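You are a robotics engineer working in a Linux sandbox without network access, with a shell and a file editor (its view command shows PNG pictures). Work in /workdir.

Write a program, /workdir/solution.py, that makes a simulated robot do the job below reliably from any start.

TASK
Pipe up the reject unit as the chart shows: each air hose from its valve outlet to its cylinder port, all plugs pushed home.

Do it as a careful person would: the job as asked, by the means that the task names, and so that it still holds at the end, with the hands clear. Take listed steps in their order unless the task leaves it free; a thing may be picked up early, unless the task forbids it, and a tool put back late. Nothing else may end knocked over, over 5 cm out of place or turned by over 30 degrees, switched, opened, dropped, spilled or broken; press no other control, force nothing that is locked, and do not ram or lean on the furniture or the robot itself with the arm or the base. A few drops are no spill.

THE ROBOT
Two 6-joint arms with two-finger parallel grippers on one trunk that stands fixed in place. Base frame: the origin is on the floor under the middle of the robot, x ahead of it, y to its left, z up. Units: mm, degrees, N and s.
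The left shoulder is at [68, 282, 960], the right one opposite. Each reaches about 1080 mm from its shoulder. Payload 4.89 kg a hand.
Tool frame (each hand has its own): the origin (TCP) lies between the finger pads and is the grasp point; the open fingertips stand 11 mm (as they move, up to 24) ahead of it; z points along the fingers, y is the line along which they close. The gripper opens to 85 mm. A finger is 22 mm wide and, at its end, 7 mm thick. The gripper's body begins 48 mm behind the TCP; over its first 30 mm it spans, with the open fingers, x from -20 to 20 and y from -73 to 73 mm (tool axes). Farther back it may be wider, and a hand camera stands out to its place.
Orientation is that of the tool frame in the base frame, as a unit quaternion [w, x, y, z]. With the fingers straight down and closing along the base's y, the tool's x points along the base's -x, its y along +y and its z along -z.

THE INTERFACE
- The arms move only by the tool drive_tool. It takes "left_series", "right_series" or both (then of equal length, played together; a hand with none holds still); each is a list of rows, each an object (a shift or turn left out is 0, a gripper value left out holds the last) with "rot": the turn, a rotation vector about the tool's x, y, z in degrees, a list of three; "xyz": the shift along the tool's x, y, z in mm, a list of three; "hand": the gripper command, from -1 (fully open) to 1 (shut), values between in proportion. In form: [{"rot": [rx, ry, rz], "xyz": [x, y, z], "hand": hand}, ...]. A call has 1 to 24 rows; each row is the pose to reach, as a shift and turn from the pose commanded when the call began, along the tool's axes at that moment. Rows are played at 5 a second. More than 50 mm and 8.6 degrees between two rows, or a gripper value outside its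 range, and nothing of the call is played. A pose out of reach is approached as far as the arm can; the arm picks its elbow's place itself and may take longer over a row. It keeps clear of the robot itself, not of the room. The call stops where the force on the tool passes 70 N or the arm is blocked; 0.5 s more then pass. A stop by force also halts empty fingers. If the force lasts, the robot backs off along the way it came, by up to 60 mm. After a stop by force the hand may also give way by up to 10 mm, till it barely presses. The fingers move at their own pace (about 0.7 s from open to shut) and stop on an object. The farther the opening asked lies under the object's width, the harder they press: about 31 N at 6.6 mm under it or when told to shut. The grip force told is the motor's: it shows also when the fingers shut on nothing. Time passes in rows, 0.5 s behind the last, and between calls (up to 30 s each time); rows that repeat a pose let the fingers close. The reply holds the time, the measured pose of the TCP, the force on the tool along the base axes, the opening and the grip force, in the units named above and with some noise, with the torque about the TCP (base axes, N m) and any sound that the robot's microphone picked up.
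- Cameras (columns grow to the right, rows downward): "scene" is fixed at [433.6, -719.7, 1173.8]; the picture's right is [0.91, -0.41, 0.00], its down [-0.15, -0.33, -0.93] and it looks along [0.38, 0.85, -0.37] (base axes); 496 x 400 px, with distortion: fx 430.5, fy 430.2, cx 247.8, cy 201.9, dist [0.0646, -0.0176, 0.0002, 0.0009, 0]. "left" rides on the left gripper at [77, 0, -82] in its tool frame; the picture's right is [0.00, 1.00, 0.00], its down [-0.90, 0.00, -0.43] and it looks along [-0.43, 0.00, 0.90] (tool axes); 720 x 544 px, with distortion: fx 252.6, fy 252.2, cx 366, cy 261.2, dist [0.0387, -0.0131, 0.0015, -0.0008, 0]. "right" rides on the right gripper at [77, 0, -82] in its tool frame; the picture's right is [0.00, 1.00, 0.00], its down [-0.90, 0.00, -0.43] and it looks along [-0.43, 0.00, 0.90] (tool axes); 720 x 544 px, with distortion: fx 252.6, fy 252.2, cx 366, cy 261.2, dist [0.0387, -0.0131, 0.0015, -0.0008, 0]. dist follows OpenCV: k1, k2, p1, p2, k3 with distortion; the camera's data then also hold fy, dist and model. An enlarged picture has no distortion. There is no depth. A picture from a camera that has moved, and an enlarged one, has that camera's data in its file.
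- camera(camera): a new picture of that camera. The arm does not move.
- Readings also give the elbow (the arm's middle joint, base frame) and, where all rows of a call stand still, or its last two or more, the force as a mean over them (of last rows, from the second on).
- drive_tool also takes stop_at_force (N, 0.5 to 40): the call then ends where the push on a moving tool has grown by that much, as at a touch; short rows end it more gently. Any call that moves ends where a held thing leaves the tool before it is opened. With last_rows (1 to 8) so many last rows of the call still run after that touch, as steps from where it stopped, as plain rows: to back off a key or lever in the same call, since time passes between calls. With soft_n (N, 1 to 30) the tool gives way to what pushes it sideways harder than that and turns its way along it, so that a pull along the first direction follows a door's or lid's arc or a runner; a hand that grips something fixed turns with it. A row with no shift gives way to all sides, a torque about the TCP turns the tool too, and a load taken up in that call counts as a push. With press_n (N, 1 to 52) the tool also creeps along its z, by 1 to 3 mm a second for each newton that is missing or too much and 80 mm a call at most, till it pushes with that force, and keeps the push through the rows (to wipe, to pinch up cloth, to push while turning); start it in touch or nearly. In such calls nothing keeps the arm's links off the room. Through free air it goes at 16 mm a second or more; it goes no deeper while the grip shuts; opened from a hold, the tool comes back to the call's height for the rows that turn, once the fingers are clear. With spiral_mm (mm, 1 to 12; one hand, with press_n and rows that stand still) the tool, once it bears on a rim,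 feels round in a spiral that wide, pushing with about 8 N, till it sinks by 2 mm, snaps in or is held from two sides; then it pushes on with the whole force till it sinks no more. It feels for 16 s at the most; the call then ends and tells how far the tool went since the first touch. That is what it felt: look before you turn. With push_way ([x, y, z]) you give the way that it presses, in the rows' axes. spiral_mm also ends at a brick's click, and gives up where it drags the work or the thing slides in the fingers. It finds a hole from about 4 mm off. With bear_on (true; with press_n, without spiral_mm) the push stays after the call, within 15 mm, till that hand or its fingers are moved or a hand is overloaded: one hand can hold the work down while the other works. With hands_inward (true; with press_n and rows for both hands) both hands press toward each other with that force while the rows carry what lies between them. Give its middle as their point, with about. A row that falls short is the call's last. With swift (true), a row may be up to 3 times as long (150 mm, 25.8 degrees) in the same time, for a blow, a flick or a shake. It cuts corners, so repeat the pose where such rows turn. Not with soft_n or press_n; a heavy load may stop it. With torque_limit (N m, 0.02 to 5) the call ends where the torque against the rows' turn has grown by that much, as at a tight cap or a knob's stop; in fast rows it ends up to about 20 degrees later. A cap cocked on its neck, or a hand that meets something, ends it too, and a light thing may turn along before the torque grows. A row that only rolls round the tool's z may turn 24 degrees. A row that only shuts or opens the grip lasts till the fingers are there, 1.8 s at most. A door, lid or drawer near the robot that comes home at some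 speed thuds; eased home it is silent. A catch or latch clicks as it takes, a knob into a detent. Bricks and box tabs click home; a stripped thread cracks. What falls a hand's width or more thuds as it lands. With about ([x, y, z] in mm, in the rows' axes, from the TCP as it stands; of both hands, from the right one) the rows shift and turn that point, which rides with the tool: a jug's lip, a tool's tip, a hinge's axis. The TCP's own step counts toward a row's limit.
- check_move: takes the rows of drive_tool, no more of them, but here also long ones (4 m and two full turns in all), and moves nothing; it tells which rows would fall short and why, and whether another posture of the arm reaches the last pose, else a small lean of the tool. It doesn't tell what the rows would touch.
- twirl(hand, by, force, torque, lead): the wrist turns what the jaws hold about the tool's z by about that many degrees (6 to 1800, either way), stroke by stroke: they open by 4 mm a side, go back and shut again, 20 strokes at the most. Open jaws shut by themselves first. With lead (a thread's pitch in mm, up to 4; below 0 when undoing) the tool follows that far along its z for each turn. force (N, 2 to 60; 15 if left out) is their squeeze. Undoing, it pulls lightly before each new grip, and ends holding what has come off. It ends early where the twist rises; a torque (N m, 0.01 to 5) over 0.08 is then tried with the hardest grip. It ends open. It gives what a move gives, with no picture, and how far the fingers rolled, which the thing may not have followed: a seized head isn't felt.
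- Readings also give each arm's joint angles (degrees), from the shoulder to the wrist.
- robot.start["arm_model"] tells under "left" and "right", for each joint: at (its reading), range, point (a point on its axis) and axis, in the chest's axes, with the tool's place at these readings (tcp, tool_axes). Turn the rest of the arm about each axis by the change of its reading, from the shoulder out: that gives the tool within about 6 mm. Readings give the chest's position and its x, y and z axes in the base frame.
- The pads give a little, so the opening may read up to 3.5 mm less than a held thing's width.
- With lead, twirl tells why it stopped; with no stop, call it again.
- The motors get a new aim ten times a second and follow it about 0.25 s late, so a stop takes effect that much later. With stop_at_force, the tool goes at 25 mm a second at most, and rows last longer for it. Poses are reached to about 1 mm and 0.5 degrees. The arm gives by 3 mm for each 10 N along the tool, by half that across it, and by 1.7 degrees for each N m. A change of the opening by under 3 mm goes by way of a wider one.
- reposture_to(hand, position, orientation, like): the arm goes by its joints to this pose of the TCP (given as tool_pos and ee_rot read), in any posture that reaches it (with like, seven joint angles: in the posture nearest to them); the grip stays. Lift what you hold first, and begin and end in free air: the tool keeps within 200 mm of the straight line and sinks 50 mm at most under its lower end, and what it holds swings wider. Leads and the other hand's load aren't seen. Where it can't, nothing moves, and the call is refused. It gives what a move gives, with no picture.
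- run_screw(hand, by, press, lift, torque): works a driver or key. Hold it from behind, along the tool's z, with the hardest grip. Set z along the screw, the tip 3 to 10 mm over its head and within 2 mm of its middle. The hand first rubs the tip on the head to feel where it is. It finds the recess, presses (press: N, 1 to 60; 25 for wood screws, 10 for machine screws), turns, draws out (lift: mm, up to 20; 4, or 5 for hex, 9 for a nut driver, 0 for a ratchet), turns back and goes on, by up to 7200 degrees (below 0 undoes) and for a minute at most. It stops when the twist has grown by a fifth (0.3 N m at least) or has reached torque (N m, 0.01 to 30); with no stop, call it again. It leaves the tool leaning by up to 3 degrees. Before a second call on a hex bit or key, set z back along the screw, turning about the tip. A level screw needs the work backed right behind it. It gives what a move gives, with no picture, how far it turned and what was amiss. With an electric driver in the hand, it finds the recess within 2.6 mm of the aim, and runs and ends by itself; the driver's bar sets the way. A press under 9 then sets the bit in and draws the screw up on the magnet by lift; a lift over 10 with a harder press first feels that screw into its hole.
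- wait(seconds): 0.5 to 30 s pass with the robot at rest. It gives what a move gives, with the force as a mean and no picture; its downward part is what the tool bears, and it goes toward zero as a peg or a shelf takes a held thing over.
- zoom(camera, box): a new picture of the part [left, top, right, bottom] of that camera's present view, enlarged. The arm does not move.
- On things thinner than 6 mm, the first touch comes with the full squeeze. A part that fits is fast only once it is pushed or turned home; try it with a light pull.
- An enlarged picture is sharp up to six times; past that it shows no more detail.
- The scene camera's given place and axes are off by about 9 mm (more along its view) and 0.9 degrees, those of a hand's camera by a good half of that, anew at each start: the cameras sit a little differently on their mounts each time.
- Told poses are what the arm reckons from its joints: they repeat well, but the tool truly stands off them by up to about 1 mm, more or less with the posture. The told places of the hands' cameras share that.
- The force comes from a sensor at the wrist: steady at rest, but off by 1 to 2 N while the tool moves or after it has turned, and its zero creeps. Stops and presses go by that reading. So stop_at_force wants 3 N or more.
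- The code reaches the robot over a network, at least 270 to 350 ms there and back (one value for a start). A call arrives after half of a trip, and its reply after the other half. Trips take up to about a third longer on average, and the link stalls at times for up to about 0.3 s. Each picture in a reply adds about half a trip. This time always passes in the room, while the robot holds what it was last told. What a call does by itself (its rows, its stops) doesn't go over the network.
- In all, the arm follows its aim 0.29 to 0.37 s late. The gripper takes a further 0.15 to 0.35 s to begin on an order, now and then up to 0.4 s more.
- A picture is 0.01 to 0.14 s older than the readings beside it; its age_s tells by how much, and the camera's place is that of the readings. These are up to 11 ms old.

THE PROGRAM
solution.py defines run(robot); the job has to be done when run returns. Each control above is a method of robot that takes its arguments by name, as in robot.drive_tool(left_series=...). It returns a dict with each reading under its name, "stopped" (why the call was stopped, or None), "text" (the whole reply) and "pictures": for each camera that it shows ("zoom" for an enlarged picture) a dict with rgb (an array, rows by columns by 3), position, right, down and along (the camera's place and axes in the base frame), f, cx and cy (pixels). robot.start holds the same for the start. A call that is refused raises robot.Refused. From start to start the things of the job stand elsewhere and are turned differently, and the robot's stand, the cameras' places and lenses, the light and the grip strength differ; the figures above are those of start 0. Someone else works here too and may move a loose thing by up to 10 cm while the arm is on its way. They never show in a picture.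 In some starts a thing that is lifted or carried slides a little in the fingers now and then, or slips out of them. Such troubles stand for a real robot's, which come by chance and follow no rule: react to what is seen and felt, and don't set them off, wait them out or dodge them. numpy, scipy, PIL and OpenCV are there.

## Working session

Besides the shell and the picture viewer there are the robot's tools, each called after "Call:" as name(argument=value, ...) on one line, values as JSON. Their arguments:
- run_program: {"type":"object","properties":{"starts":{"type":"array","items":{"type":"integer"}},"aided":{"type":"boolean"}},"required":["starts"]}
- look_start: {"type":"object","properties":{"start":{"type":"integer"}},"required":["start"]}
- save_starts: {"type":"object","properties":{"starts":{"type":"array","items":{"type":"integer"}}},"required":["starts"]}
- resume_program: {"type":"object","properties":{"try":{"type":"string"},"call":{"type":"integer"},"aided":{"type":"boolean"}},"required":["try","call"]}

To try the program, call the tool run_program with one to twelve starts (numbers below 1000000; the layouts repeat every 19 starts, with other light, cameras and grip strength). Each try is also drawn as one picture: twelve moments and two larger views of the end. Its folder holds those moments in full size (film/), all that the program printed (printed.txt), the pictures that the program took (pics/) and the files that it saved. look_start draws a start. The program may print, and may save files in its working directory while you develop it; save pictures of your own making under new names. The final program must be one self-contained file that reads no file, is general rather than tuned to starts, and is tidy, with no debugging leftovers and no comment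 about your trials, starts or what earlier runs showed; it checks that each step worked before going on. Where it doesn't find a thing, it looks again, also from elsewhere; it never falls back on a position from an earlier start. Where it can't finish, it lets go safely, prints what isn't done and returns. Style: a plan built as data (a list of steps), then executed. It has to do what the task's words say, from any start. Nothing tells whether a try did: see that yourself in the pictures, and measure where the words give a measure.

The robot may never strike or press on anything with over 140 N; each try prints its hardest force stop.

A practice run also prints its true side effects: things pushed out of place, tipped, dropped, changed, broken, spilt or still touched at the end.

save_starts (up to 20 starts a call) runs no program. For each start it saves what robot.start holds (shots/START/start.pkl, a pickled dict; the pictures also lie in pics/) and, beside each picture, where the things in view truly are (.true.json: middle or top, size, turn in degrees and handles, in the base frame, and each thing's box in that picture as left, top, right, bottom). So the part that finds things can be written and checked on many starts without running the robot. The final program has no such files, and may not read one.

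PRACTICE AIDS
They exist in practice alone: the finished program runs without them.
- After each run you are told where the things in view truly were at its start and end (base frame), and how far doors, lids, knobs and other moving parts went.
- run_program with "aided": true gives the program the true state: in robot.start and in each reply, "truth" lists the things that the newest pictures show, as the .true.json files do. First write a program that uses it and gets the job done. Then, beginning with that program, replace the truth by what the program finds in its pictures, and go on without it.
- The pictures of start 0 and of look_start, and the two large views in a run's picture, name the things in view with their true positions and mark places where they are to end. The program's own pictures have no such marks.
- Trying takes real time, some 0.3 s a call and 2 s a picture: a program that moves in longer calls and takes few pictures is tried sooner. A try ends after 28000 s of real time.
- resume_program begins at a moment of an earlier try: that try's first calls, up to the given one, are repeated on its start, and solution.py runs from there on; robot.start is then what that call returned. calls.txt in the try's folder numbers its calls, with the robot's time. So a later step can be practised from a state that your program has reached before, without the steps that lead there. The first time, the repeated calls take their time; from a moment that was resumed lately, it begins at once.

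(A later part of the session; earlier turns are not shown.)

```bash
cd /workdir; wc -l src/*; cat src/a_*.py
```

```text
  133 src/a_head.py
  146 src/b_motion.py
  260 src/c_view.py
  161 src/d_plug.py
   83 src/e_grip.py
  503 src/f_job.py
   47 src/g_plan.py
   39 src/z_dev.py
 1372 total
"""Pipe up the reject unit: every air hose from its valve outlet to its cylinder port.

Lengths are in mm, angles in degrees, places in the robot's base frame.
A hand's pose is [x, y, z, heading, tilt]: the fingers point down, lean by `tilt` towards `heading`
and close across it, with the hand's camera behind them.
A plug's pose is [x, y, z, heading, pitch]: the middle of its barrel and the way its pin points.
"""
import itertools
from contextlib import suppress
from dataclasses import dataclass
from functools import partial
from typing import Callable

import cv2
import numpy as np
from scipy.optimize import least_squares, linear_sum_assignment
from scipy.spatial import cKDTree
from scipy.spatial.transform import Rotation

SIDES = {"left": 1, "right": -1}
UP = np.array([0.0, 0.0, 1.0])

# The unit, measured from the middle of the row of its port faces.
PORT_PLACES = np.array([240.0, 160.0, 75.0, 25.0, -25.0, -75.0, -160.0, -240.0])
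OUTLETS = (2, 3, 4, 5)
CYLINDERS = ((0, 1), (6, 7))
UNIT_HALF_LENGTH = 335.0
PORT_HEIGHT = 48.0
PORT_RADIUS = 10.5
PORT_LENGTH = 12.0
BORE_RADIUS = 3.9

# A plug, measured from the middle of its barrel.
PLUG_RADIUS = 7.0
BARREL = 14.0
PLUG_END = 23.0
HOSE_RADIUS = 2.3
HALF_HOSE = 200.0

# A hose that hangs from a level plug: how far below that plug's middle it ends, and how far behind it.
HANGING_HOSE = 400.0
HANGING_BACK = 55.0

# Hues (middle, half width); brass falls in the same band as the yellow hose.
HUES = {"red": (355, 23), "yellow": (48, 30), "green": (125, 45), "blue": (217, 35)}
BRASS = "yellow"

# The hand.
FULL_GAP = 85.0
FINGERTIP = 24.0
FINGER_HALF_WIDTH = 11.0
CAMERA_ON_HAND = np.array([77.0, 0.0, -82.0])
APPROACH_GAPS = (28.0, 20.0)
HAND_TURN = 165.0

# Heights over the bench: of an empty hand under way, and of a plug that is carried.
CLEAR_HEIGHT = 150.0
CARRY_HEIGHT = 80.0

# The bench before the unit: how far to each side it is cleared for the work; at which depths, how far out and with
# which heading the plugs lie in the two lanes beside that; the depths of a connected hose's bend and of the edge.
WORK_ZONE = 270.0
LANES = (-115.0, 0.0)
LANE_ENDS = (520.0, 555.0)
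LANE_HEADING = 80.0
BEND_DEPTH = -205.0
BENCH_EDGE = -243.0

# Plugging in: the gap from which a plug is felt into its port, the pushes (N) that are tried in turn,
# how far a plug may seem to stand out when it is home, and to creep out later.
STAND_OFF = 10.0
PUSHES = (15.0, 18.0, 18.0, 22.0)
FLUSH = 1.3
CREEP = 0.6

# Where the cameras look from: (x, y, heading, tilt) while the unit is not yet found,
# then (depth, along, height, heading, tilt) before the unit, and (hand, depth, along, height) for the chart.
SEARCH_LOOKS = ((520, 140, 0, 30), (600, 160, 0, 35), (450, 220, 0, 22), (520, 240, 25, 30))
MEASURING_LOOKS = ((-150, 250, 180, -40, 25), (-140, 130, 210, 40, 15), (-180, 140, 150, 0, 42))
BENCH_LOOKS = ((-175, 265, 335, 0, 0), (-150, 135, 280, 0, 0), (-220, 400, 300, 0, 5))
PORT_LOOKS = ((-40, 135, 235, 0, 15), (-55, 95, 255, 0, 15))
CHART_LOOKS = (("left", -60, 0, 400), ("right", -60, 0, 400), ("left", -110, 70, 450), ("right", -110, -70, 450))


class Setback(Exception):
    """A step did not work out; the message says what was seen or felt."""


class Blocked(Setback):
    """The fingers cannot get round a thing where it lies."""


# ---------------------------------------------------------------- geometry

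def other_side(side):
    return next(name for name in SIDES if name != side)


def side_of(along):
    return "left" if along > 0 else "right"


def wrap(angle):
    return (angle + 180.0) % 360.0 - 180.0


def direction(heading, pitch=0.0):
    h, p = np.radians([heading, pitch])
    return np.array([np.cos(h) * np.cos(p), np.sin(h) * np.cos(p), np.sin(p)])


def heading_of(way):
    return float(np.degrees(np.arctan2(way[1], way[0])))


def turn(rotation_vector):
    return cv2.Rodrigues(np.radians(np.asarray(rotation_vector, float)))[0]


def hand_axes(pose):
    across, along = direction(pose[3] + 90), direction(pose[3], pose[4] - 90)
    return np.column_stack([np.cross(across, along), across, along])


def shifted(pose, shift):
    return np.r_[pose[:3] + shift, pose[3:]]


def pose_for_camera(place, heading, tilt):
    """The hand's pose that puts its camera at `place`."""
    pose = np.r_[place, heading, tilt]
    return shifted(pose, -hand_axes(pose) @ CAMERA_ON_HAND)
```

```bash
cd /workdir; cat src/f_*.py | head -420
```

```text
# ---------------------------------------------------------------- the job

def hose_order(chart):
    """The hoses' colours, those to the inner cylinder ports first, so that no port is shut in."""
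    return sorted(chart, key=lambda colour: (abs(PORT_PLACES[chart[colour][1]]), chart[colour][1]))


class Job:
    """What is known of the bench, and the actions that the plan's steps call.

    `seated` tells for each port with its plug in it how far that was last seen to stand out, and `allowed` for each
    port that a plug was brought to how far it may.
    """

    def __init__(self, robot):
        self.rig = Rig(robot)
        self.unit = None
        self.measured = False
        self.chart = {}
        self.map = None
        self.room_made = False
        self.held = None
        self.seated = {}
        self.allowed = {}
        self.bench_felt = {side: [] for side in SIDES}

    # ---- getting about

    def bench(self, side):
        """The bench's height as this hand reckons it."""
        return float(np.median([self.unit.bench, *self.bench_felt[side], *self.bench_felt[side]]))

    def parked(self, side):
        return np.r_[self.unit.point(-230, 480 * SIDES[side], 320), self.unit.heading, 0.0]

    def route_over(self, side, pose):
        """A way to a pose that keeps over the unit and the hoses."""
        here, clear = self.rig.pose(side), self.unit.bench + CLEAR_HEIGHT
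        return [shifted(end, UP * (clear - end[2])) for end in (here, pose) if end[2] < clear] + [pose]

    def go(self, side, pose, gap):
        """Take one empty hand to a pose and the other out of its way."""
        other = other_side(side)
        self.rig.travel({side: self.route_over(side, pose), other: self.route_over(other, self.parked(other))},
                        {side: gap})

    def place_cameras(self, depth, along, height, heading, tilt):
        """Put the left camera at this place before the unit and the right one at its mirror image."""
        self.rig.travel({side: self.route_over(side, pose_for_camera(self.unit.point(depth, along * sign, height),
                                                                     self.unit.heading + heading * sign, tilt))
                         for side, sign in SIDES.items()}, dict.fromkeys(SIDES, FULL_GAP))

    def clear_hands(self, attempt):
        self.rig.travel({side: self.route_over(side, shifted(self.parked(side), 20 * attempt * UP)) for side in SIDES})

    def hands_are_clear(self):
        return all(np.linalg.norm((self.rig.pose(side) - self.parked(side))[:2]) < 10 for side in SIDES)

    # ---- looking

    def locate_unit(self, attempt):
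        """Find the row of ports from afar, then measure it and the cameras' mounts from close by."""
        rig = self.rig
        ahead, aside, heading, tilt = SEARCH_LOOKS[attempt % len(SEARCH_LOOKS)]
        height = rig.robot.start["chest position"][2] + 130
        rig.travel({side: [pose_for_camera([ahead, aside * sign, height], heading * sign, tilt)]
                    for side, sign in SIDES.items()}, dict.fromkeys(SIDES, FULL_GAP))
        views = [rig.enlarge(side, (110, 0), (610, 378)) for side in SIDES]
        self.unit = find_unit(views)
        if self.unit is None:
            raise Setback("the row of ports is not in sight")
        for look in MEASURING_LOOKS:
            self.place_cameras(*look)
            views += [rig.look(side) for side in SIDES]
        unit, mounts, bores = calibrate(views, self.unit)
        note("unit", unit.origin, unit.heading, mounts, bores)  #DEV
        if min(bores.values()) < 10:
            raise Setback("too few of the ports' bores were seen")
        self.unit, rig.mounts, self.measured = unit, mounts, True

    def study_chart(self, attempt):
        """Read the labels on the unit, then the chart behind it."""
        rig, unit = self.rig, self.unit
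        if not self.measured:
            raise Setback("the unit's place is not known")
        self.place_cameras(-220, 135, 170 + 25 * attempt, 0, 50)
        labels = read_labels({side: rig.look_at(side, unit.point(15, 135 * sign, 60), 115)
                              for side, sign in SIDES.items()}, unit)
        side, depth, along, height = CHART_LOOKS[attempt % len(CHART_LOOKS)]
        self.go(side, pose_for_camera(unit.point(depth, along, height), unit.heading, 42), FULL_GAP)
        whole = rig.look(side)
        ends = np.vstack([ends for _, ends in chart_bars(whole, unit)])
        margin = np.ptp(ends, axis=0) * (0.95, 0.4)
        first, last = (np.clip(corner, 0, whole.size) for corner in (ends.min(0) - margin, ends.max(0) + margin))
        self.chart = read_chart(rig.enlarge(side, first, last), unit, labels)
        note("chart", self.chart)  #DEV

    def map_bench(self, look):
        self.place_cameras(*look)
        self.map = BenchMap([self.rig.look(side) for side in SIDES], self.unit, self.seated)
        return self.map

    def find_plugs(self, colour, attempt):
        """A hose's loose plugs, looked for from elsewhere while none shows."""
        for look in np.roll(BENCH_LOOKS, -(attempt // 2), axis=0):
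            plugs = self.map_bench(look).plugs(colour)
            note("survey", colour, [np.r_[self.unit.local(p[:3])[:2], p[3]].round(0) for p in plugs], truth(colour, self.unit))  #DEV
            if plugs:
                return plugs[:2]
        return []

    def look_down(self, grip, radius):
        """Bring the grip's hand over its target, and map what lies there."""
        self.go(grip.side, pose_above(self.unit, grip.target, grip.pose[3]), grip.gap)
        return BenchMap([self.rig.look_at(grip.side, grip.target[:3], radius)], self.unit, self.seated)

    # ---- picking up

    def grips(self, seen, target, part, sides=tuple(SIDES)):
        """The grips on a plug or a piece of hose in the map `seen` that touch nothing else."""
        clutter, found = seen.clutter(target, part.outline), []
        rooms = {gap: room_from_clutter(clutter, target, gap) for gap in APPROACH_GAPS}
        for side, (rank, tilt) in itertools.product(sides, enumerate(part.tilts)):
            for heading in hand_headings(target[3]):
                pose = pose_on_bench(target[:3] - direction(heading), self.bench(side), heading, tilt)
                options = [(rooms[gap] + min(room, 12) / 2 + 0.6 * gap, gap) for gap in APPROACH_GAPS
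                           if rooms[gap] > -1 and (room := room_from_unit(self.unit, self.seated, pose, gap)) > 2]
                on_the_way = (pose, shifted(pose, 130 * UP), pose_above(self.unit, target, heading))
                if options and all(self.rig.reaches(side, place) for place in on_the_way):
                    merit, gap = max(options)
                    own_half = SIDES[side] * (target[1] - 100 * direction(heading)[1])
                    found.append(Grip(side, pose, target, gap, merit - 1.5 * rank + np.clip(own_half, -100, 100) / 30))
                    break
        return found

    def before_port(self, grip, port, distance=STAND_OFF):
        """The hand's pose with the held plug's pin this far in front of a port."""
        return grip.pose_for(self.unit.ports[port] - (PLUG_END + distance) * self.unit.inward, self.unit.heading)

    def serves(self, grip, port):
        """Whether a plug in this grip can be pushed into a port."""
        pose = pose_on_bench(self.unit.ports[port], self.unit.origin[2], self.unit.heading, grip.pose[4])
        return SIDES[grip.side] * PORT_PLACES[port] > -200 and self.rig.reaches(grip.side, pose)

    def plug_grip(self, seen, plugs, port, sides=tuple(SIDES)):
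        """The best grip on one of these plugs, preferring one that can go on to the port."""
        grips = [grip for plug in plugs for grip in self.grips(seen, plug, PLUG, sides)]
        if not grips:
            raise Blocked("no plug of it is seen lying free")
        return max(grips, key=lambda grip: grip.merit + 30 * self.serves(grip, port))

    def pick_plug(self, colour, plugs, port):
        """Choose one of these plugs, look at it from close by and take it."""
        rough = self.plug_grip(self.map, plugs, port)
        rig, side = self.rig, rough.side
        close = self.look_down(rough, 75)
        plugs = [plug for plug in close.plugs(colour) if np.linalg.norm(plug[:2] - rough.target[:2]) < 22]
        if not plugs:
            raise Setback("the plug is no longer where it was seen")
        grip = self.plug_grip(close, plugs, port, [side])
        rig.travel({side: self.route_over(side, shifted(grip.pose, 45 * UP))}, {side: grip.gap})
        near = rig.look_at(side, grip.target[:3], 45)
        plug, _, _ = fit_plug([*close.views, near], colour, grip.target, np.array([5, 5, 5, 10, 5]), close.fixtures)
        _, fill, _ = fit_plug([near], colour, plug, np.full(5, 1e-3), close.fixtures)
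        note("pick", side, "tilt", grip.pose[4], "gap", grip.gap, "merit", round(grip.merit, 1), "fill", round(fill, 2), "top", versus(colour, grip.target), "both", versus(colour, plug))  #DEV
        if fill < 0.7 or np.linalg.norm(plug[:2] - grip.target[:2]) > 4:
            raise Setback("the plug moved while the hand came down")
        raised = plug[2] - self.unit.bench - PLUG_RADIUS
        self.close_on(grip, PLUG, raised if raised > 3.5 else 0.0)

    def hose_grip(self, seen, stretches, side):
        """The best grip on the first of these pieces of hose that lies free."""
        for stretch in stretches:
            if grips := self.grips(seen, stretch, HOSE, [side]):
                return max(grips, key=lambda grip: grip.merit)
        raise Blocked("no piece of the hose is seen lying free")

    def pick_hose(self, colour, cost, side):
        """Take a hose by the free piece of it that has the least cost."""
        rough = self.hose_grip(self.map, sorted(self.map.stretches(colour), key=cost), side)
        close = self.look_down(rough, 110)
        near = [stretch for stretch in close.stretches(colour) if np.linalg.norm(stretch[:2] - rough.target[:2]) < 75]
        grip = self.hose_grip(close, sorted(near, key=cost), side)
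        note("hose", colour, grip.side, self.unit.local(grip.target[:3])[:2], grip.pose[3:], grip.gap, round(grip.merit))  #DEV
        self.rig.travel({side: self.route_over(side, shifted(grip.pose, 45 * UP))}, {side: grip.gap})
        self.close_on(grip, HOSE, 0.0)

    def pick_seated(self, port):
        """Take hold of the plug that sits in a port."""
        side, plug = side_of(PORT_PLACES[port]), seated_plug(self.unit, port)
        plug = shifted(plug, -(self.seated[port] + 1) * self.unit.inward)
        grip = Grip(side, pose_on_bench(plug, self.bench(side), plug[3], PLUG.tilts[0]), plug, max(APPROACH_GAPS), 0.0)
        self.go(side, shifted(grip.pose, 80 * UP), grip.gap)
        self.close_on(grip, PLUG, PORT_HEIGHT - PLUG_RADIUS)

    def close_on(self, grip, part, raised):
        """Lower the fingers round a thing that lies `raised` over the bench and shut them on it."""
        rig, side = self.rig, grip.side
        rig.travel({side: [shifted(grip.pose, (raised + 16) * UP)]}, pace=15)
        touched = rig.feel(side, -(16 if raised else 20) * UP)
        early = rig.pose(side)[2] - grip.pose[2] - raised
        if early > 3.2:
            raise Blocked(f"the fingers came down on something {early:.0f} mm too soon")
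        if touched and not raised:
            self.bench_felt[side].append(self.bench(side) + early)
        if touched:
            rig.move({side: [shifted(grip.pose, (raised + early + 0.8) * UP)]})
        gap = rig.set_gap(side, 0)
        note("touch", touched, round(early, 1), "raised", round(raised, 1), "gap", gap, rig.read(side, "grip_force"))  #DEV
        if not part.widths[0] < gap < part.widths[1]:
            rig.set_gap(side, grip.gap)
            raise Setback(f"the fingers shut to {gap:.1f} mm")
        grip.pose = rig.pose(side)
        across = direction(grip.pose[3] + 90)
        place = grip.target[:3] - across * ((grip.target[:3] - grip.pose[:3]) @ across)
        grip.target = np.r_[place[:2], self.bench(side) + raised + PLUG_RADIUS, grip.pose[3], 0.0]
        self.held = grip

    def release(self):
        """Open the fingers and draw them up and away."""
        side, self.held = self.held.side, None
        self.rig.set_gap(side, 26)
        pose = self.rig.pose(side)
        self.rig.travel({side: [shifted(pose, -45 * hand_axes(pose)[:, 2])]}, pace=20)

    # ---- making room

    def other_hoses(self, colour):
        return np.vstack([self.map.hose(name) for name in HUES if name != colour])

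    def free_lane(self, colour, sign):
        """Where a hose's plugs are to wait on one side: in its own lane, unless other hoses lie there."""
        own, others = LANES[hose_order(self.chart).index(colour) // len(SIDES)], self.other_hoses(colour)
        options = []
        for lane, end in itertools.product(LANES, LANE_ENDS):
            plug = np.r_[self.unit.point(lane, sign * end, PLUG_RADIUS), self.unit.heading + sign * LANE_HEADING, 0.0]
            ahead, aside, _ = ((others - plug[:3]) @ plug_axes(plug)).T
            in_the_way = np.sum((ahead > -HALF_HOSE) & (np.abs(aside) < 45))
            options.append((in_the_way + 5 * abs(lane - own) + end, plug))
        return min(options, key=lambda option: option[0])[1]

    def lay_in_lane(self, lift_over, lane, leg, heading):
        """Lift the held hose till its plugs hang over a place, then land them in a lane and lay it out behind them."""
        rig, grip = self.rig, self.held
        way, hang = direction(lane[3]), min(leg, HALF_HOSE + 30)
        arc = ((0, 1.35), (0, 1.1), (0.05, 0.9), (0.5, 0.77), (0.87, 0.45), (1.0, 0))
        way_down = [grip.pose_for(lane[:3] + (35 - back * leg) * way + (up * hang + 16) * UP, heading, upright=True)
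                    for back, up in arc]
        here, (depth, along, _) = rig.pose(grip.side), self.unit.local(lift_over)
        rise = np.r_[self.unit.point(np.clip(depth, -130, -90), along, 0)[:2], way_down[0][2]] - here[:3]
        way_up = [shifted(here, 25 * UP), shifted(here, rise * (0.3, 0.3, 0.6)), shifted(here, rise)]
        for route, pace in ((way_up + way_down[:2], 16), (way_down[2:3], 2), (way_down[3:], 8)):
            rig.travel({grip.side: [rig.within_reach(grip.side, pose) for pose in route]}, pace=pace)
        rig.feel(grip.side, -15 * UP)

    def near_edge(self, colour):
        """Whether the free hand's camera sees the held hose at the bench's front edge, from where it could fall."""
        rig, unit, sign, watcher = self.rig, self.unit, SIDES[self.held.side], other_side(self.held.side)
        along = unit.local(rig.pose(self.held.side)[:3])[1]
        post = pose_for_camera(unit.point(BENCH_EDGE - 20, along - 290 * sign, 330), unit.heading + 30 * sign, 10)
        rig.travel({watcher: [post]}, {watcher: FULL_GAP})
        seen = BenchMap([rig.look_at(watcher, unit.point(BENCH_EDGE + 40, along, 0), 170)], unit, self.seated)
        rig.travel({watcher: [shifted(post, -200 * sign * unit.leftward)]})
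        note("edge", np.sort(unit.local(seen.hose(colour))[:, 0])[20:21], truth(colour, unit))  #DEV
        return np.sum(np.abs(unit.local(seen.hose(colour))[:, 0] - BENCH_EDGE - 16) < 12) > 20

    def stow(self, colour, plugs):
        """Lift a loose hose by its middle and lay it in a lane beside the unit, its plugs pointing outward."""
        hose = self.map.hose(colour)
        if not len(hose):
            raise Setback(f"the {colour} hose is not in sight")
        depth, along, _ = self.unit.local(hose.mean(axis=0))
        lane = self.free_lane(colour, np.copysign(1, along))
        ends = np.array([plug[:3] for plug in plugs] or [self.unit.point(depth, 0, PLUG_RADIUS)])

        def short_leg(stretch):
            return np.linalg.norm(ends - stretch[:3], axis=1).min()

        self.pick_hose(colour, lambda stretch: abs(stretch[3]) / 8 - short_leg(stretch), side_of(along))
        target, lift_over = self.held.target, ends.mean(axis=0)
        long_leg = HALF_HOSE + (max(abs(short_leg(target) - HALF_HOSE) - 15, 0) if plugs else 0)
        across = np.copysign(90, wrap(target[3] - heading_of(lift_over - target[:3])))
        heading = np.clip(lane[3] + across, -HAND_TURN, HAND_TURN)
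        note("stow", colour, round(depth), round(along), self.unit.local(lane[:3])[:2], round(heading), round(long_leg))  #DEV
        for _ in range(5):
            self.lay_in_lane(lift_over, lane, long_leg, heading)
            if not self.near_edge(colour):
                break
            lift_over, lane = lane[:3] - 60 * direction(lane[3]), shifted(lane, 15 * self.unit.inward)
        self.release()

    def make_room(self, attempt):
        """Stow the hoses that lie before the ports, the outermost first; the one to be connected first may stay."""
        for _ in range(2 * len(self.chart)):
            self.map_bench(BENCH_LOOKS[attempt // 3 % len(BENCH_LOOKS)])
            note("room", [truth(c, self.unit) for c in HUES])  #DEV
            spans = {colour: np.abs(self.unit.local(self.map.hose(colour))[:, 1])
                     for colour in hose_order(self.chart)[1:]}
            waiting = sorted((colour for colour, span in spans.items() if np.sum(span < WORK_ZONE) > 40),
                             key=lambda colour: -spans[colour].mean())
            if not waiting:
                self.room_made = True
                return
            colour = waiting[attempt // 2 % len(waiting)]
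            self.stow(colour, self.map.plugs(colour)[:2])
        raise Setback("a hose still lies before the ports")

    # ---- bringing a plug to its port

    def fetch_plug(self, colour, port, attempt):
        """Get a plug of this hose into a hand that can take it to the port; gives the loose plugs as they lay."""
        for _ in range(3):
            plugs, anchor = self.find_plugs(colour, attempt), self.anchor(colour)
            try:
                self.pick_plug(colour, plugs, port)
            except Blocked as blocked:  #DEV
                note("blocked", blocked)  #DEV
            #FINAL except Blocked:
                if anchor is None:
                    self.stow(colour, plugs)
                else:
                    self.replug(colour, anchor, plugs)
                continue
            if self.serves(self.held, port):
                return plugs
            self.hand_over(colour, port, anchor)
        raise Setback("no plug of it could be gripped")

    def anchor(self, colour):
        """The port in which one end of a hose sits, or None."""
        return next((port for port in self.chart[colour] if port in self.seated), None)

    def hand_over(self, colour, port, anchor):
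        """Lay the held plug on a clear place near its port, for the other hand to take."""
        unit, grip = self.unit, self.held
        root = unit.local(grip.target[:3])[1] if anchor is None else PORT_PLACES[anchor]
        taken = [unit.point(depth, PORT_PLACES[end], PLUG_RADIUS) for end in self.seated for depth in (-30, -60, -90)]
        obstacles, options = cKDTree(np.vstack([self.other_hoses(colour), *taken, unit.origin])), []
        for depth, along in itertools.product((-60, -85, -110, -135), range(-330, 331, 15)):
            if 110 < np.hypot(depth, along - root) < 270:
                place = unit.point(depth, along, PLUG_RADIUS)
                merit = min(obstacles.query(place)[0], 60) - abs(along - PORT_PLACES[port]) / 6 - abs(depth + 85) / 10
                options.append((merit, grip.pose_for(place + 16 * UP, heading_of((depth - BEND_DEPTH, along - root)))))
        for _, pose in sorted(options, key=lambda option: -option[0]):
            if (all(self.rig.reaches(grip.side, station) for station in self.arch_to(pose))
                    and room_from_unit(unit, self.seated, pose, max(APPROACH_GAPS)) > 6):
                note("lay", unit.local(pose[:3]), pose[3])  #DEV
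                self.carry_to(pose)
                self.rig.feel(grip.side, -15 * UP)
                return self.release()
        raise Setback("there is no clear place for the plug")

    def replug(self, colour, anchor, plugs):
        """Bring a loose plug that cannot be gripped into the open: unplug the hose's other end and plug it anew."""
        ends = [plug[:3] for plug in plugs] or self.map.hose(colour)
        root = self.unit.point(-60, PORT_PLACES[anchor], 0)
        self.pick_seated(anchor)
        del self.seated[anchor]
        self.rig.travel({self.held.side: [self.before_port(self.held, anchor, 2 * STAND_OFF)]}, pace=3)
        self.hoist_to(colour, anchor, max(ends, key=lambda end: np.linalg.norm(end - root), default=root))
        self.push_home(anchor)

    def hoist_to(self, colour, port, far_end):
        """Lift a hose by the held plug till its far end hangs, land that in the open and go down before a port."""
        rig, unit, grip, along = self.rig, self.unit, self.held, PORT_PLACES[port]
        obstacles = cKDTree(np.vstack([self.other_hoses(colour), far_end]))
        places = [unit.point(depth, along + np.copysign(out, along), 0)
                  for out in (270, 245, 295, 220) for depth in (-100, -80, -120)]
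        landing = max(places, key=lambda place: min(obstacles.query(place)[0], 70))
        note("lift", colour, unit.local(far_end), unit.local(landing))  #DEV
        front, ahead = unit.point(-50, along, 0), HANGING_BACK * unit.inward

        def over(place, share):
            return rig.within_reach(grip.side, grip.pose_for(place + share * HANGING_HOSE * UP, unit.heading))

        start, lift_off = shifted(rig.pose(grip.side), CLEAR_HEIGHT * UP), over(far_end + ahead, 0.85)
        legs = ((16, start, lift_off),
                (8, over(far_end + ahead, 1.22), over(landing + ahead, 1.22), over(landing + ahead, 1.0)),
                (8, over(0.65 * landing + 0.35 * front + ahead / 2, 0.85), over(0.2 * landing + 0.8 * front, 0.6),
                 over(front, 0.35), self.before_port(grip, port)))
        for pace, *route in legs:
            rig.travel({grip.side: route}, pace=pace)

    def arch_to(self, pose):
        """A way over the hoses for a plug that was just picked up."""
        unit, start = self.unit, self.held.pose
        (depth, first, _), (last_depth, last, _) = unit.local(np.array([start[:3], pose[:3]]))
        low = CARRY_HEIGHT + 20
        top = low + 0.25 * abs(last - first)
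        arch = ((np.clip(depth, -140, -70), 0.3, top), (-80, 0.6, top), (min(last_depth, -60), 1.0, low))
        return [shifted(start, 60 * UP),
                *(np.r_[unit.point(back, first + share * (last - first), height), (start + share * (pose - start))[3:]]
                  for back, share, height in arch), pose]

    def carry_to(self, pose):
        self.rig.travel({self.held.side: self.arch_to(pose)}, pace=16)

    # ---- plugging in

    def press_in(self, force):
        """Push the held plug towards the unit; tells whether it is still held and has come to a stop."""
        firm = self.rig.press(self.held.side, self.unit.inward, force)
        note("press", self.rig.read(self.held.side, "force"), self.rig.pose(self.held.side)[:3], firm, self.rig.snaps)  #DEV
        return firm and self.rig.read(self.held.side, "finger_gap") > PLUG.widths[0]

    def ease_off(self):
        side = self.held.side
        self.rig.drive({side: [{"xyz": (-4 * self.unit.inward @ self.rig.axes(side)).tolist()}]})

    def seek_bore(self, port):
        """Feel round for the bore with a plug that sits askew in the fingers, then tilt it into line."""
        rig, side, inward = self.rig, self.held.side, self.unit.inward
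        self.ease_off()
        rig.press(side, inward, PUSHES[0], spiral_mm=6)
        rise = (rig.pose(side) - self.before_port(self.held, port))[2]
        note("spiral", rig.pose(side)[:3] - self.before_port(self.held, port, -9)[:3], rig.reply["stopped"], rig.snaps)  #DEV
        mouth = (self.unit.ports[port] - rig.pose(side)[:3]) @ rig.axes(side)
        rig.press(side, inward, PUSHES[0] / 2, float(np.clip(np.degrees(rise / BARREL), -12, 12)), about=mouth.tolist())
```

```bash
cd /workdir; cat src/f_*.py | tail -n +420; cat src/g_*.py; cat src/z_*.py; cat src/b_*.py
```

```text
    def push_home(self, port):
        """Feel the held plug into a port, push until it has snapped in and goes no farther, and leave it."""
        rig, side, inward = self.rig, self.held.side, self.unit.inward
        if rig.read(side, "finger_gap") < PLUG.widths[0]:
            raise Setback("the plug is no longer between the fingers")
        snaps = rig.snaps
        self.allowed[port] = -np.inf
        rig.feel(side, (STAND_OFF + 16) * inward)
        note("felt", rig.pose(side)[:3] - self.before_port(self.held, port, -9)[:3])  #DEV
        for turn_number, force in enumerate(PUSHES):
            if turn_number == 2 and rig.snaps == snaps:
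                self.seek_bore(port)
            if self.press_in(force) and rig.snaps > snaps:
                break
        if rig.snaps == snaps:
            rig.travel({side: [shifted(rig.pose(side), -(STAND_OFF + 18) * inward)]}, pace=5)
            raise Setback("the plug did not snap into its port")
        self.allowed[port] = FLUSH
        self.leave_plug()

    def press_again(self, port):
        """Push a plug that seems to stand out to its stop; from then on it is judged by how it looks there."""
        self.pick_seated(port)
        if not any(self.press_in(force) for force in PUSHES):
            raise Setback("the plug did not come to a stop in its port")
        self.leave_plug()
        self.allowed[port] = np.clip(self.seated.get(port, 0) + CREEP, FLUSH, 2.5 * FLUSH)

    def leave_plug(self):
        self.ease_off()
        self.release()
        self.inspect()

    def inspect(self):
        """See which of the ports that were worked on have their plug in them, and how far each stands out."""
        due = {port: colour for colour, ports in self.chart.items() for port in ports if port in self.allowed}
        found = {}
        for look in PORT_LOOKS:
            if len(found) < len(due):
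                self.place_cameras(*look)
            for side, sign in SIDES.items():
                if ports := [port for port in due if PORT_PLACES[port] * sign > 0 and port not in found]:
                    view = self.rig.look_at(side, self.unit.point(-20, 135 * sign, PORT_HEIGHT), 105)
                    seen = BenchMap([view], self.unit, ())
                    found |= {port: out for port in ports if (out := seen.shortfall(due[port], port)) is not None}
        note("shortfalls", {p: found.get(p) and round(found[p], 1) for p in sorted(due)})  #DEV
        self.seated = found

    def is_home(self, port):
        """Whether a port's plug was pushed to its stop and was still flush when last seen."""
        return self.seated.get(port, np.inf) < self.allowed.get(port, -np.inf)

    def plug_in(self, colour, port, attempt):
        """Push a plug of this hose home in this port, then look at it and at all those before it."""
        if attempt:
            self.inspect()
        if port not in self.seated:
            plugs = self.fetch_plug(colour, port, attempt)
            if self.anchor(colour) is None:
                far_plug = max(plugs, key=lambda plug: np.linalg.norm((plug - self.held.target)[:3]))
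                self.hoist_to(colour, port, far_plug[:3])
            else:
                self.carry_to(self.before_port(self.held, port))
            self.push_home(port)
        elif not self.is_home(port):
            self.press_again(port)
        if not self.is_home(port):
            raise Setback("the plug is not seen flush in its port")

    def let_go(self):
        """After a setback: lay what is still held on the bench, unless it is in a port, and open the fingers."""
        if not self.held:
            return
        rig, grip = self.rig, self.held
        pose, gap = rig.pose(grip.side), rig.read(grip.side, "finger_gap")
        depth, along, height = self.unit.local(pose[:3])
        with suppress(*rig.mishaps):
            if gap > HOSE.widths[0] and (depth < -42 or height > CARRY_HEIGHT):
                route = [grip.pose_for(self.unit.point(-95, along, up), pose[3]) for up in (max(height, 25), 25)]
                rig.travel({grip.side: route}, pace=12)
                rig.feel(grip.side, -17 * UP)
        with suppress(*rig.mishaps):
            self.release()


# ---------------------------------------------------------------- the plan

@dataclass
class Step:
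    """An action, which is given the number of its attempt, and the check that tells whether its aim holds."""
    title: str
    action: Callable[[int], None]
    holds: Callable[[], bool]
    tries: int = 4
    attempts: int = 0


def survey_plan(job):
    return [Step("find the unit", job.locate_unit, lambda: job.measured),
            Step("read the chart", job.study_chart, lambda: bool(job.chart))]


def piping_plan(job):
    return [Step("lay the hoses out beside the unit", job.make_room, lambda: job.room_made or bool(job.seated), 6),
            *(Step(f"plug the {colour} hose into its {end}",
                   partial(job.plug_in, colour, port), partial(job.is_home, port), 6)
              for colour in hose_order(job.chart)
              for end, port in zip(("valve outlet", "cylinder port"), job.chart[colour])),
            Step("take the hands clear", job.clear_hands, job.hands_are_clear)]


def execute(job, plan):
    """Work on the first step that does not hold and has tries left; gives the titles of those that stay undone."""
    while step := next((step for step in plan if step.attempts < step.tries and not step.holds()), None):
        try:
            step.action(step.attempts)
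        except job.rig.mishaps as mishap:
            print(f"{step.title}: {mishap}")
            note("SETBACK", step.title, mishap)  #DEV
            job.let_go()
        step.attempts += 1
    return [step.title for step in plan if not step.holds()]


def run(robot):
    job = Job(robot)
    undone = execute(job, survey_plan(job))
    undone = [*undone, "pipe up the unit"] if undone else execute(job, piping_plan(job))
    print("Not done: " + "; ".join(undone) if undone else "Done: all hoses are connected and all plugs are home.")
    note("END", undone)  #DEV

import glob, time, traceback
np.set_printoptions(precision=1, suppress=True, linewidth=250)
_S = {"t": 0.0, "n": 0, "truth": {}, "robot": None}
def note(*a):
    pics = sorted(glob.glob("pics/*.png"))
    with open("log.txt", "a") as f:
        print("[%d t%.0f p%s]" % (_S["n"], _S["t"], pics[-1][5:8] if pics else ""), *[str(x).replace("array", "").replace("np.float64", "") for x in a], file=f)
def _plugs(colour):
    return [t for t in _S["truth"].get(colour, [])]
def truth(colour, unit):
    return "T" + " ".join("(%.0f %.0f %.0f h%.0f t%d)" % (*unit.local(np.array(t["centre"])), wrap(t["yaw"] + 90), t["tilt"]) for t in _plugs(colour))
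def versus(colour, plug):
    T = _plugs(colour)
    if not T: return "(%.1f %.1f %.1f h%.1f p%.1f)" % tuple(plug)
    t = min(T, key=lambda t: np.linalg.norm(t["centre"] - plug[:3]))
    return "(%.1f %.1f %.1f h%.0f p%.0f/%d)" % (*((plug[:3] - t["centre"]) @ plug_axes(plug)), wrap(plug[3] - t["yaw"] - 90), plug[4], t["tilt"] - 90)
class _Proxy:
    def __init__(s, r): s._r = r; s.start = r.start; s.Refused = r.Refused
    def __getattr__(s, name):
        def call(**kw):
            _S["n"] += 1
            r = getattr(s._r, name)(**kw)
            _S["t"] = r.get("time_s", _S["t"])
            if r.get("pictures") and r.get("truth"):
                for c in HUES:
                    T = [t for t in r["truth"] if t["name"] == c + " hose plug"]
                    if T: _S["truth"][c] = T
            if name == "drive_tool":
                F = max(np.linalg.norm(r[k + "_force"]) for k in SIDES)
                if F > (25 if 'press_n' in kw else 10) or (r.get("heard") and "snap" not in str(r["heard"])) or (r["stopped"] and not ({"stop_at_force", "press_n"} & set(kw))):
                    note("!!", "F%.0f" % F, r.get("heard"), r["stopped"])
            return r
        return call
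_run = run
def run(robot):
    _S["robot"] = _Proxy(robot); t = time.time()
    _run(_S["robot"])
    note("real", round(time.time() - t), "cpu", round(time.process_time()))

# ---------------------------------------------------------------- the robot

class Rig:
    """The robot's two hands and their cameras."""

    def __init__(self, robot):
        self.robot = robot
        self.reply = robot.start
        self.mishaps = (Setback, robot.Refused)
        self.mounts = {side: np.zeros(6) for side in SIDES}
        self.headings = {side: 0.0 for side in SIDES}
        self.snaps = 0
        self.camera_axes = {side: self.axes(side).T @ camera_axes(robot.start["pictures"][side]) for side in SIDES}

    def read(self, side, name):
        return np.array(self.reply[f"{side}_{name}"], float)

    def axes(self, side):
        return Rotation.from_quat(np.roll(self.read(side, "ee_rot"), -1)).as_matrix()

    def pose(self, side):
        _, across, along = self.axes(side).T
        heading = np.degrees(np.arctan2(-across[0], across[1]))
        heading = self.headings[side] + wrap(heading - self.headings[side])
        tilt = np.degrees(np.arctan2(along @ direction(heading), -along[2]))
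        return np.r_[self.read(side, "tool_pos"), heading, tilt]

    def drive(self, series, **options):
        """One call of drive_tool with rows by side; tells why it stopped, if it did."""
        self.reply = self.robot.drive_tool(**{f"{s}_series": rows for s, rows in series.items()}, **options)
        self.headings = {side: self.pose(side)[3] for side in SIDES}
        self.snaps += "snap" in str(self.reply.get("heard"))
        return self.reply["stopped"]

    def move(self, routes, gaps=None, pace=45.0, **options):
        """Lead hands through their lists of poses at `pace` mm a row; tells why it stopped, if it did.

        Each call starts and ends gently, so that what hangs from a hand is not set swinging.
        """
        tracks = {}
        for side, route in routes.items():
            poses = np.array([self.pose(side), *route])
            legs = np.diff(poses, axis=0)
            cost = np.maximum(np.linalg.norm(legs[:, :3], axis=1) / pace, np.linalg.norm(legs[:, 3:], axis=1) / 7.2)
            tracks[side] = poses, np.r_[0, np.cumsum(cost + 1e-6)]
        length = max(clock[-1] for _, clock in tracks.values())
        calls = int(np.ceil(length / 20))
        rows = int(np.ceil(length / calls))
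        speeds = np.convolve(np.ones(rows), np.ones(min(1 + rows // 3, 5)))
        for call in range(calls):
            series = {}
            for side, (poses, clock) in tracks.items():
                origin, axes = self.read(side, "tool_pos"), self.axes(side)
                series[side] = []
                for share in (call + np.cumsum(speeds) / speeds.sum()) / calls:
                    aim = np.array([np.interp(share * clock[-1], clock, column) for column in poses.T])
                    row = {"xyz": ((aim[:3] - origin) @ axes).tolist(),
                           "rot": Rotation.from_matrix(axes.T @ hand_axes(aim)).as_rotvec(degrees=True).tolist()}
                    if gaps and side in gaps:
                        row["hand"] = 1 - 2 * gaps[side] / FULL_GAP
                    series[side].append(row)
            stopped = self.drive(series, **options)
            if stopped:
                return stopped
        return None

    def is_at(self, side, pose):
        miss = self.pose(side) - pose
        return np.linalg.norm(miss[:3]) < 3.5 and np.abs(miss[3:]).max() < 3

    def travel(self, routes, gaps=None, pace=45.0):
        """A move through free air, which has to arrive."""
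        for _ in range(3):
            if stopped := self.move(routes, gaps, pace):
                raise Setback(f"a move was cut short: {stopped}")
            routes = {side: route[-1:] for side, route in routes.items() if not self.is_at(side, route[-1])}
            if not routes:
                return
        raise Setback(f"the {' and '.join(routes)} hand did not get to its place")

    def feel(self, side, shift, force=4.0):
        """Move slowly until the hand touches something; tells whether it did."""
        return bool(self.move({side: [shifted(self.pose(side), shift)]}, pace=2.0, stop_at_force=force))

    def press(self, side, way, force, tilt=0.0, **options):
        """Push along a way with a force, tilting meanwhile; tells whether the hand has come up against something firm."""
        rows = [{"rot": [0, -tilt * min(row / 8, 1), 0]} for row in range(16)]
        self.drive({side: rows}, press_n=force, push_way=(way @ self.axes(side)).tolist(), **options)
        return -self.read(side, "force") @ way > force - 3

    def set_gap(self, side, gap):
        """Open or shut the fingers; gives the gap at which they came to rest."""
        self.drive({side: [{"hand": 1 - 2 * gap / FULL_GAP}]})
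        return float(self.read(side, "finger_gap"))

    def look(self, side):
        return View(self.robot.camera(camera=side)["pictures"][side], side, self.mounts[side])

    def look_at(self, side, point, radius):
        """An enlarged view of what lies within `radius` of a point."""
        whole, axes = self.robot.start["pictures"][side], self.axes(side)
        place = self.read(side, "tool_pos") + axes @ CAMERA_ON_HAND
        local = (point - place) @ axes @ self.camera_axes[side]
        size = np.array(np.shape(whole["rgb"])[1::-1])
        half = size / 2 * np.clip(2 * whole["f"] * radius / local[2] / size[1], 1 / 6, 0.9)
        middle = np.clip(whole["f"] * local[:2] / local[2] + (whole["cx"], whole["cy"]), half, size - half)
        return self.enlarge(side, middle - half, middle + half)

    def enlarge(self, side, first, last):
        reply = self.robot.zoom(camera=side, box=[int(edge) for edge in (*first, *last)])
        return View(reply["pictures"]["zoom"], side, self.mounts[side])

    def reaches(self, side, pose):
        """Whether the arm, in the posture it started in, gets to a pose with some travel left in each joint."""
        model = self.robot.start["arm_model"][side]
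        limits = np.array(model["range"], float)
        joints = limits[:, 1] > limits[:, 0]
        at, points, axes = (np.array(model[key], float)[joints] for key in ("at", "point", "axis"))
        chest = np.array(self.robot.start["chest axes"], float)
        place, facing = chest @ (pose[:3] - self.robot.start["chest position"]), chest @ hand_axes(pose)
        change = np.zeros(len(at))
        change[-1] = pose[3] * np.sign(axes[-1, 2])
        for _ in range(25):
            rotation, shift, hinges = np.eye(3), np.zeros(3), []
            for point, axis, angle in zip(points, axes, change):
                hinges.append((rotation @ point + shift, rotation @ axis))
                rotation = rotation @ turn(axis * angle)
                shift = hinges[-1][0] - rotation @ point
            tcp, (pivots, ways) = rotation @ model["tcp"] + shift, np.swapaxes(hinges, 0, 1)
            twist = cv2.Rodrigues(facing @ np.array(model["tool_axes"]) @ rotation.T)[0].ravel()
            error = np.r_[(place - tcp) / 500, twist]
            if np.linalg.norm(error) < 2e-3:
                spare = np.array([10, 10, 18, 10, 10, 4])
                return bool(np.all(np.abs(at + change - limits[joints].mean(axis=1))
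                                   < np.ptp(limits[joints], axis=1) / 2 - spare))
            jacobian = np.hstack([np.cross(ways, tcp - pivots) / 500, ways]).T
            step = np.linalg.solve(jacobian.T @ jacobian + 1e-3 * np.eye(len(at)), jacobian.T @ error)
            change += np.degrees(step) * min(1.0, 0.4 / np.abs(step).max())
        return False

    def within_reach(self, side, pose):
        """The pose, drawn back towards the robot and turned back as far as is needed for the arm to get there."""
        easings = sorted(itertools.product(range(0, 150, 12), range(0, 40, 8)), key=sum)
        eased = (pose - (back, 0, 0, np.sign(pose[3]) * unturn, 0) for back, unturn in easings)
        return next((near for near in eased if self.reaches(side, near)), pose)
```

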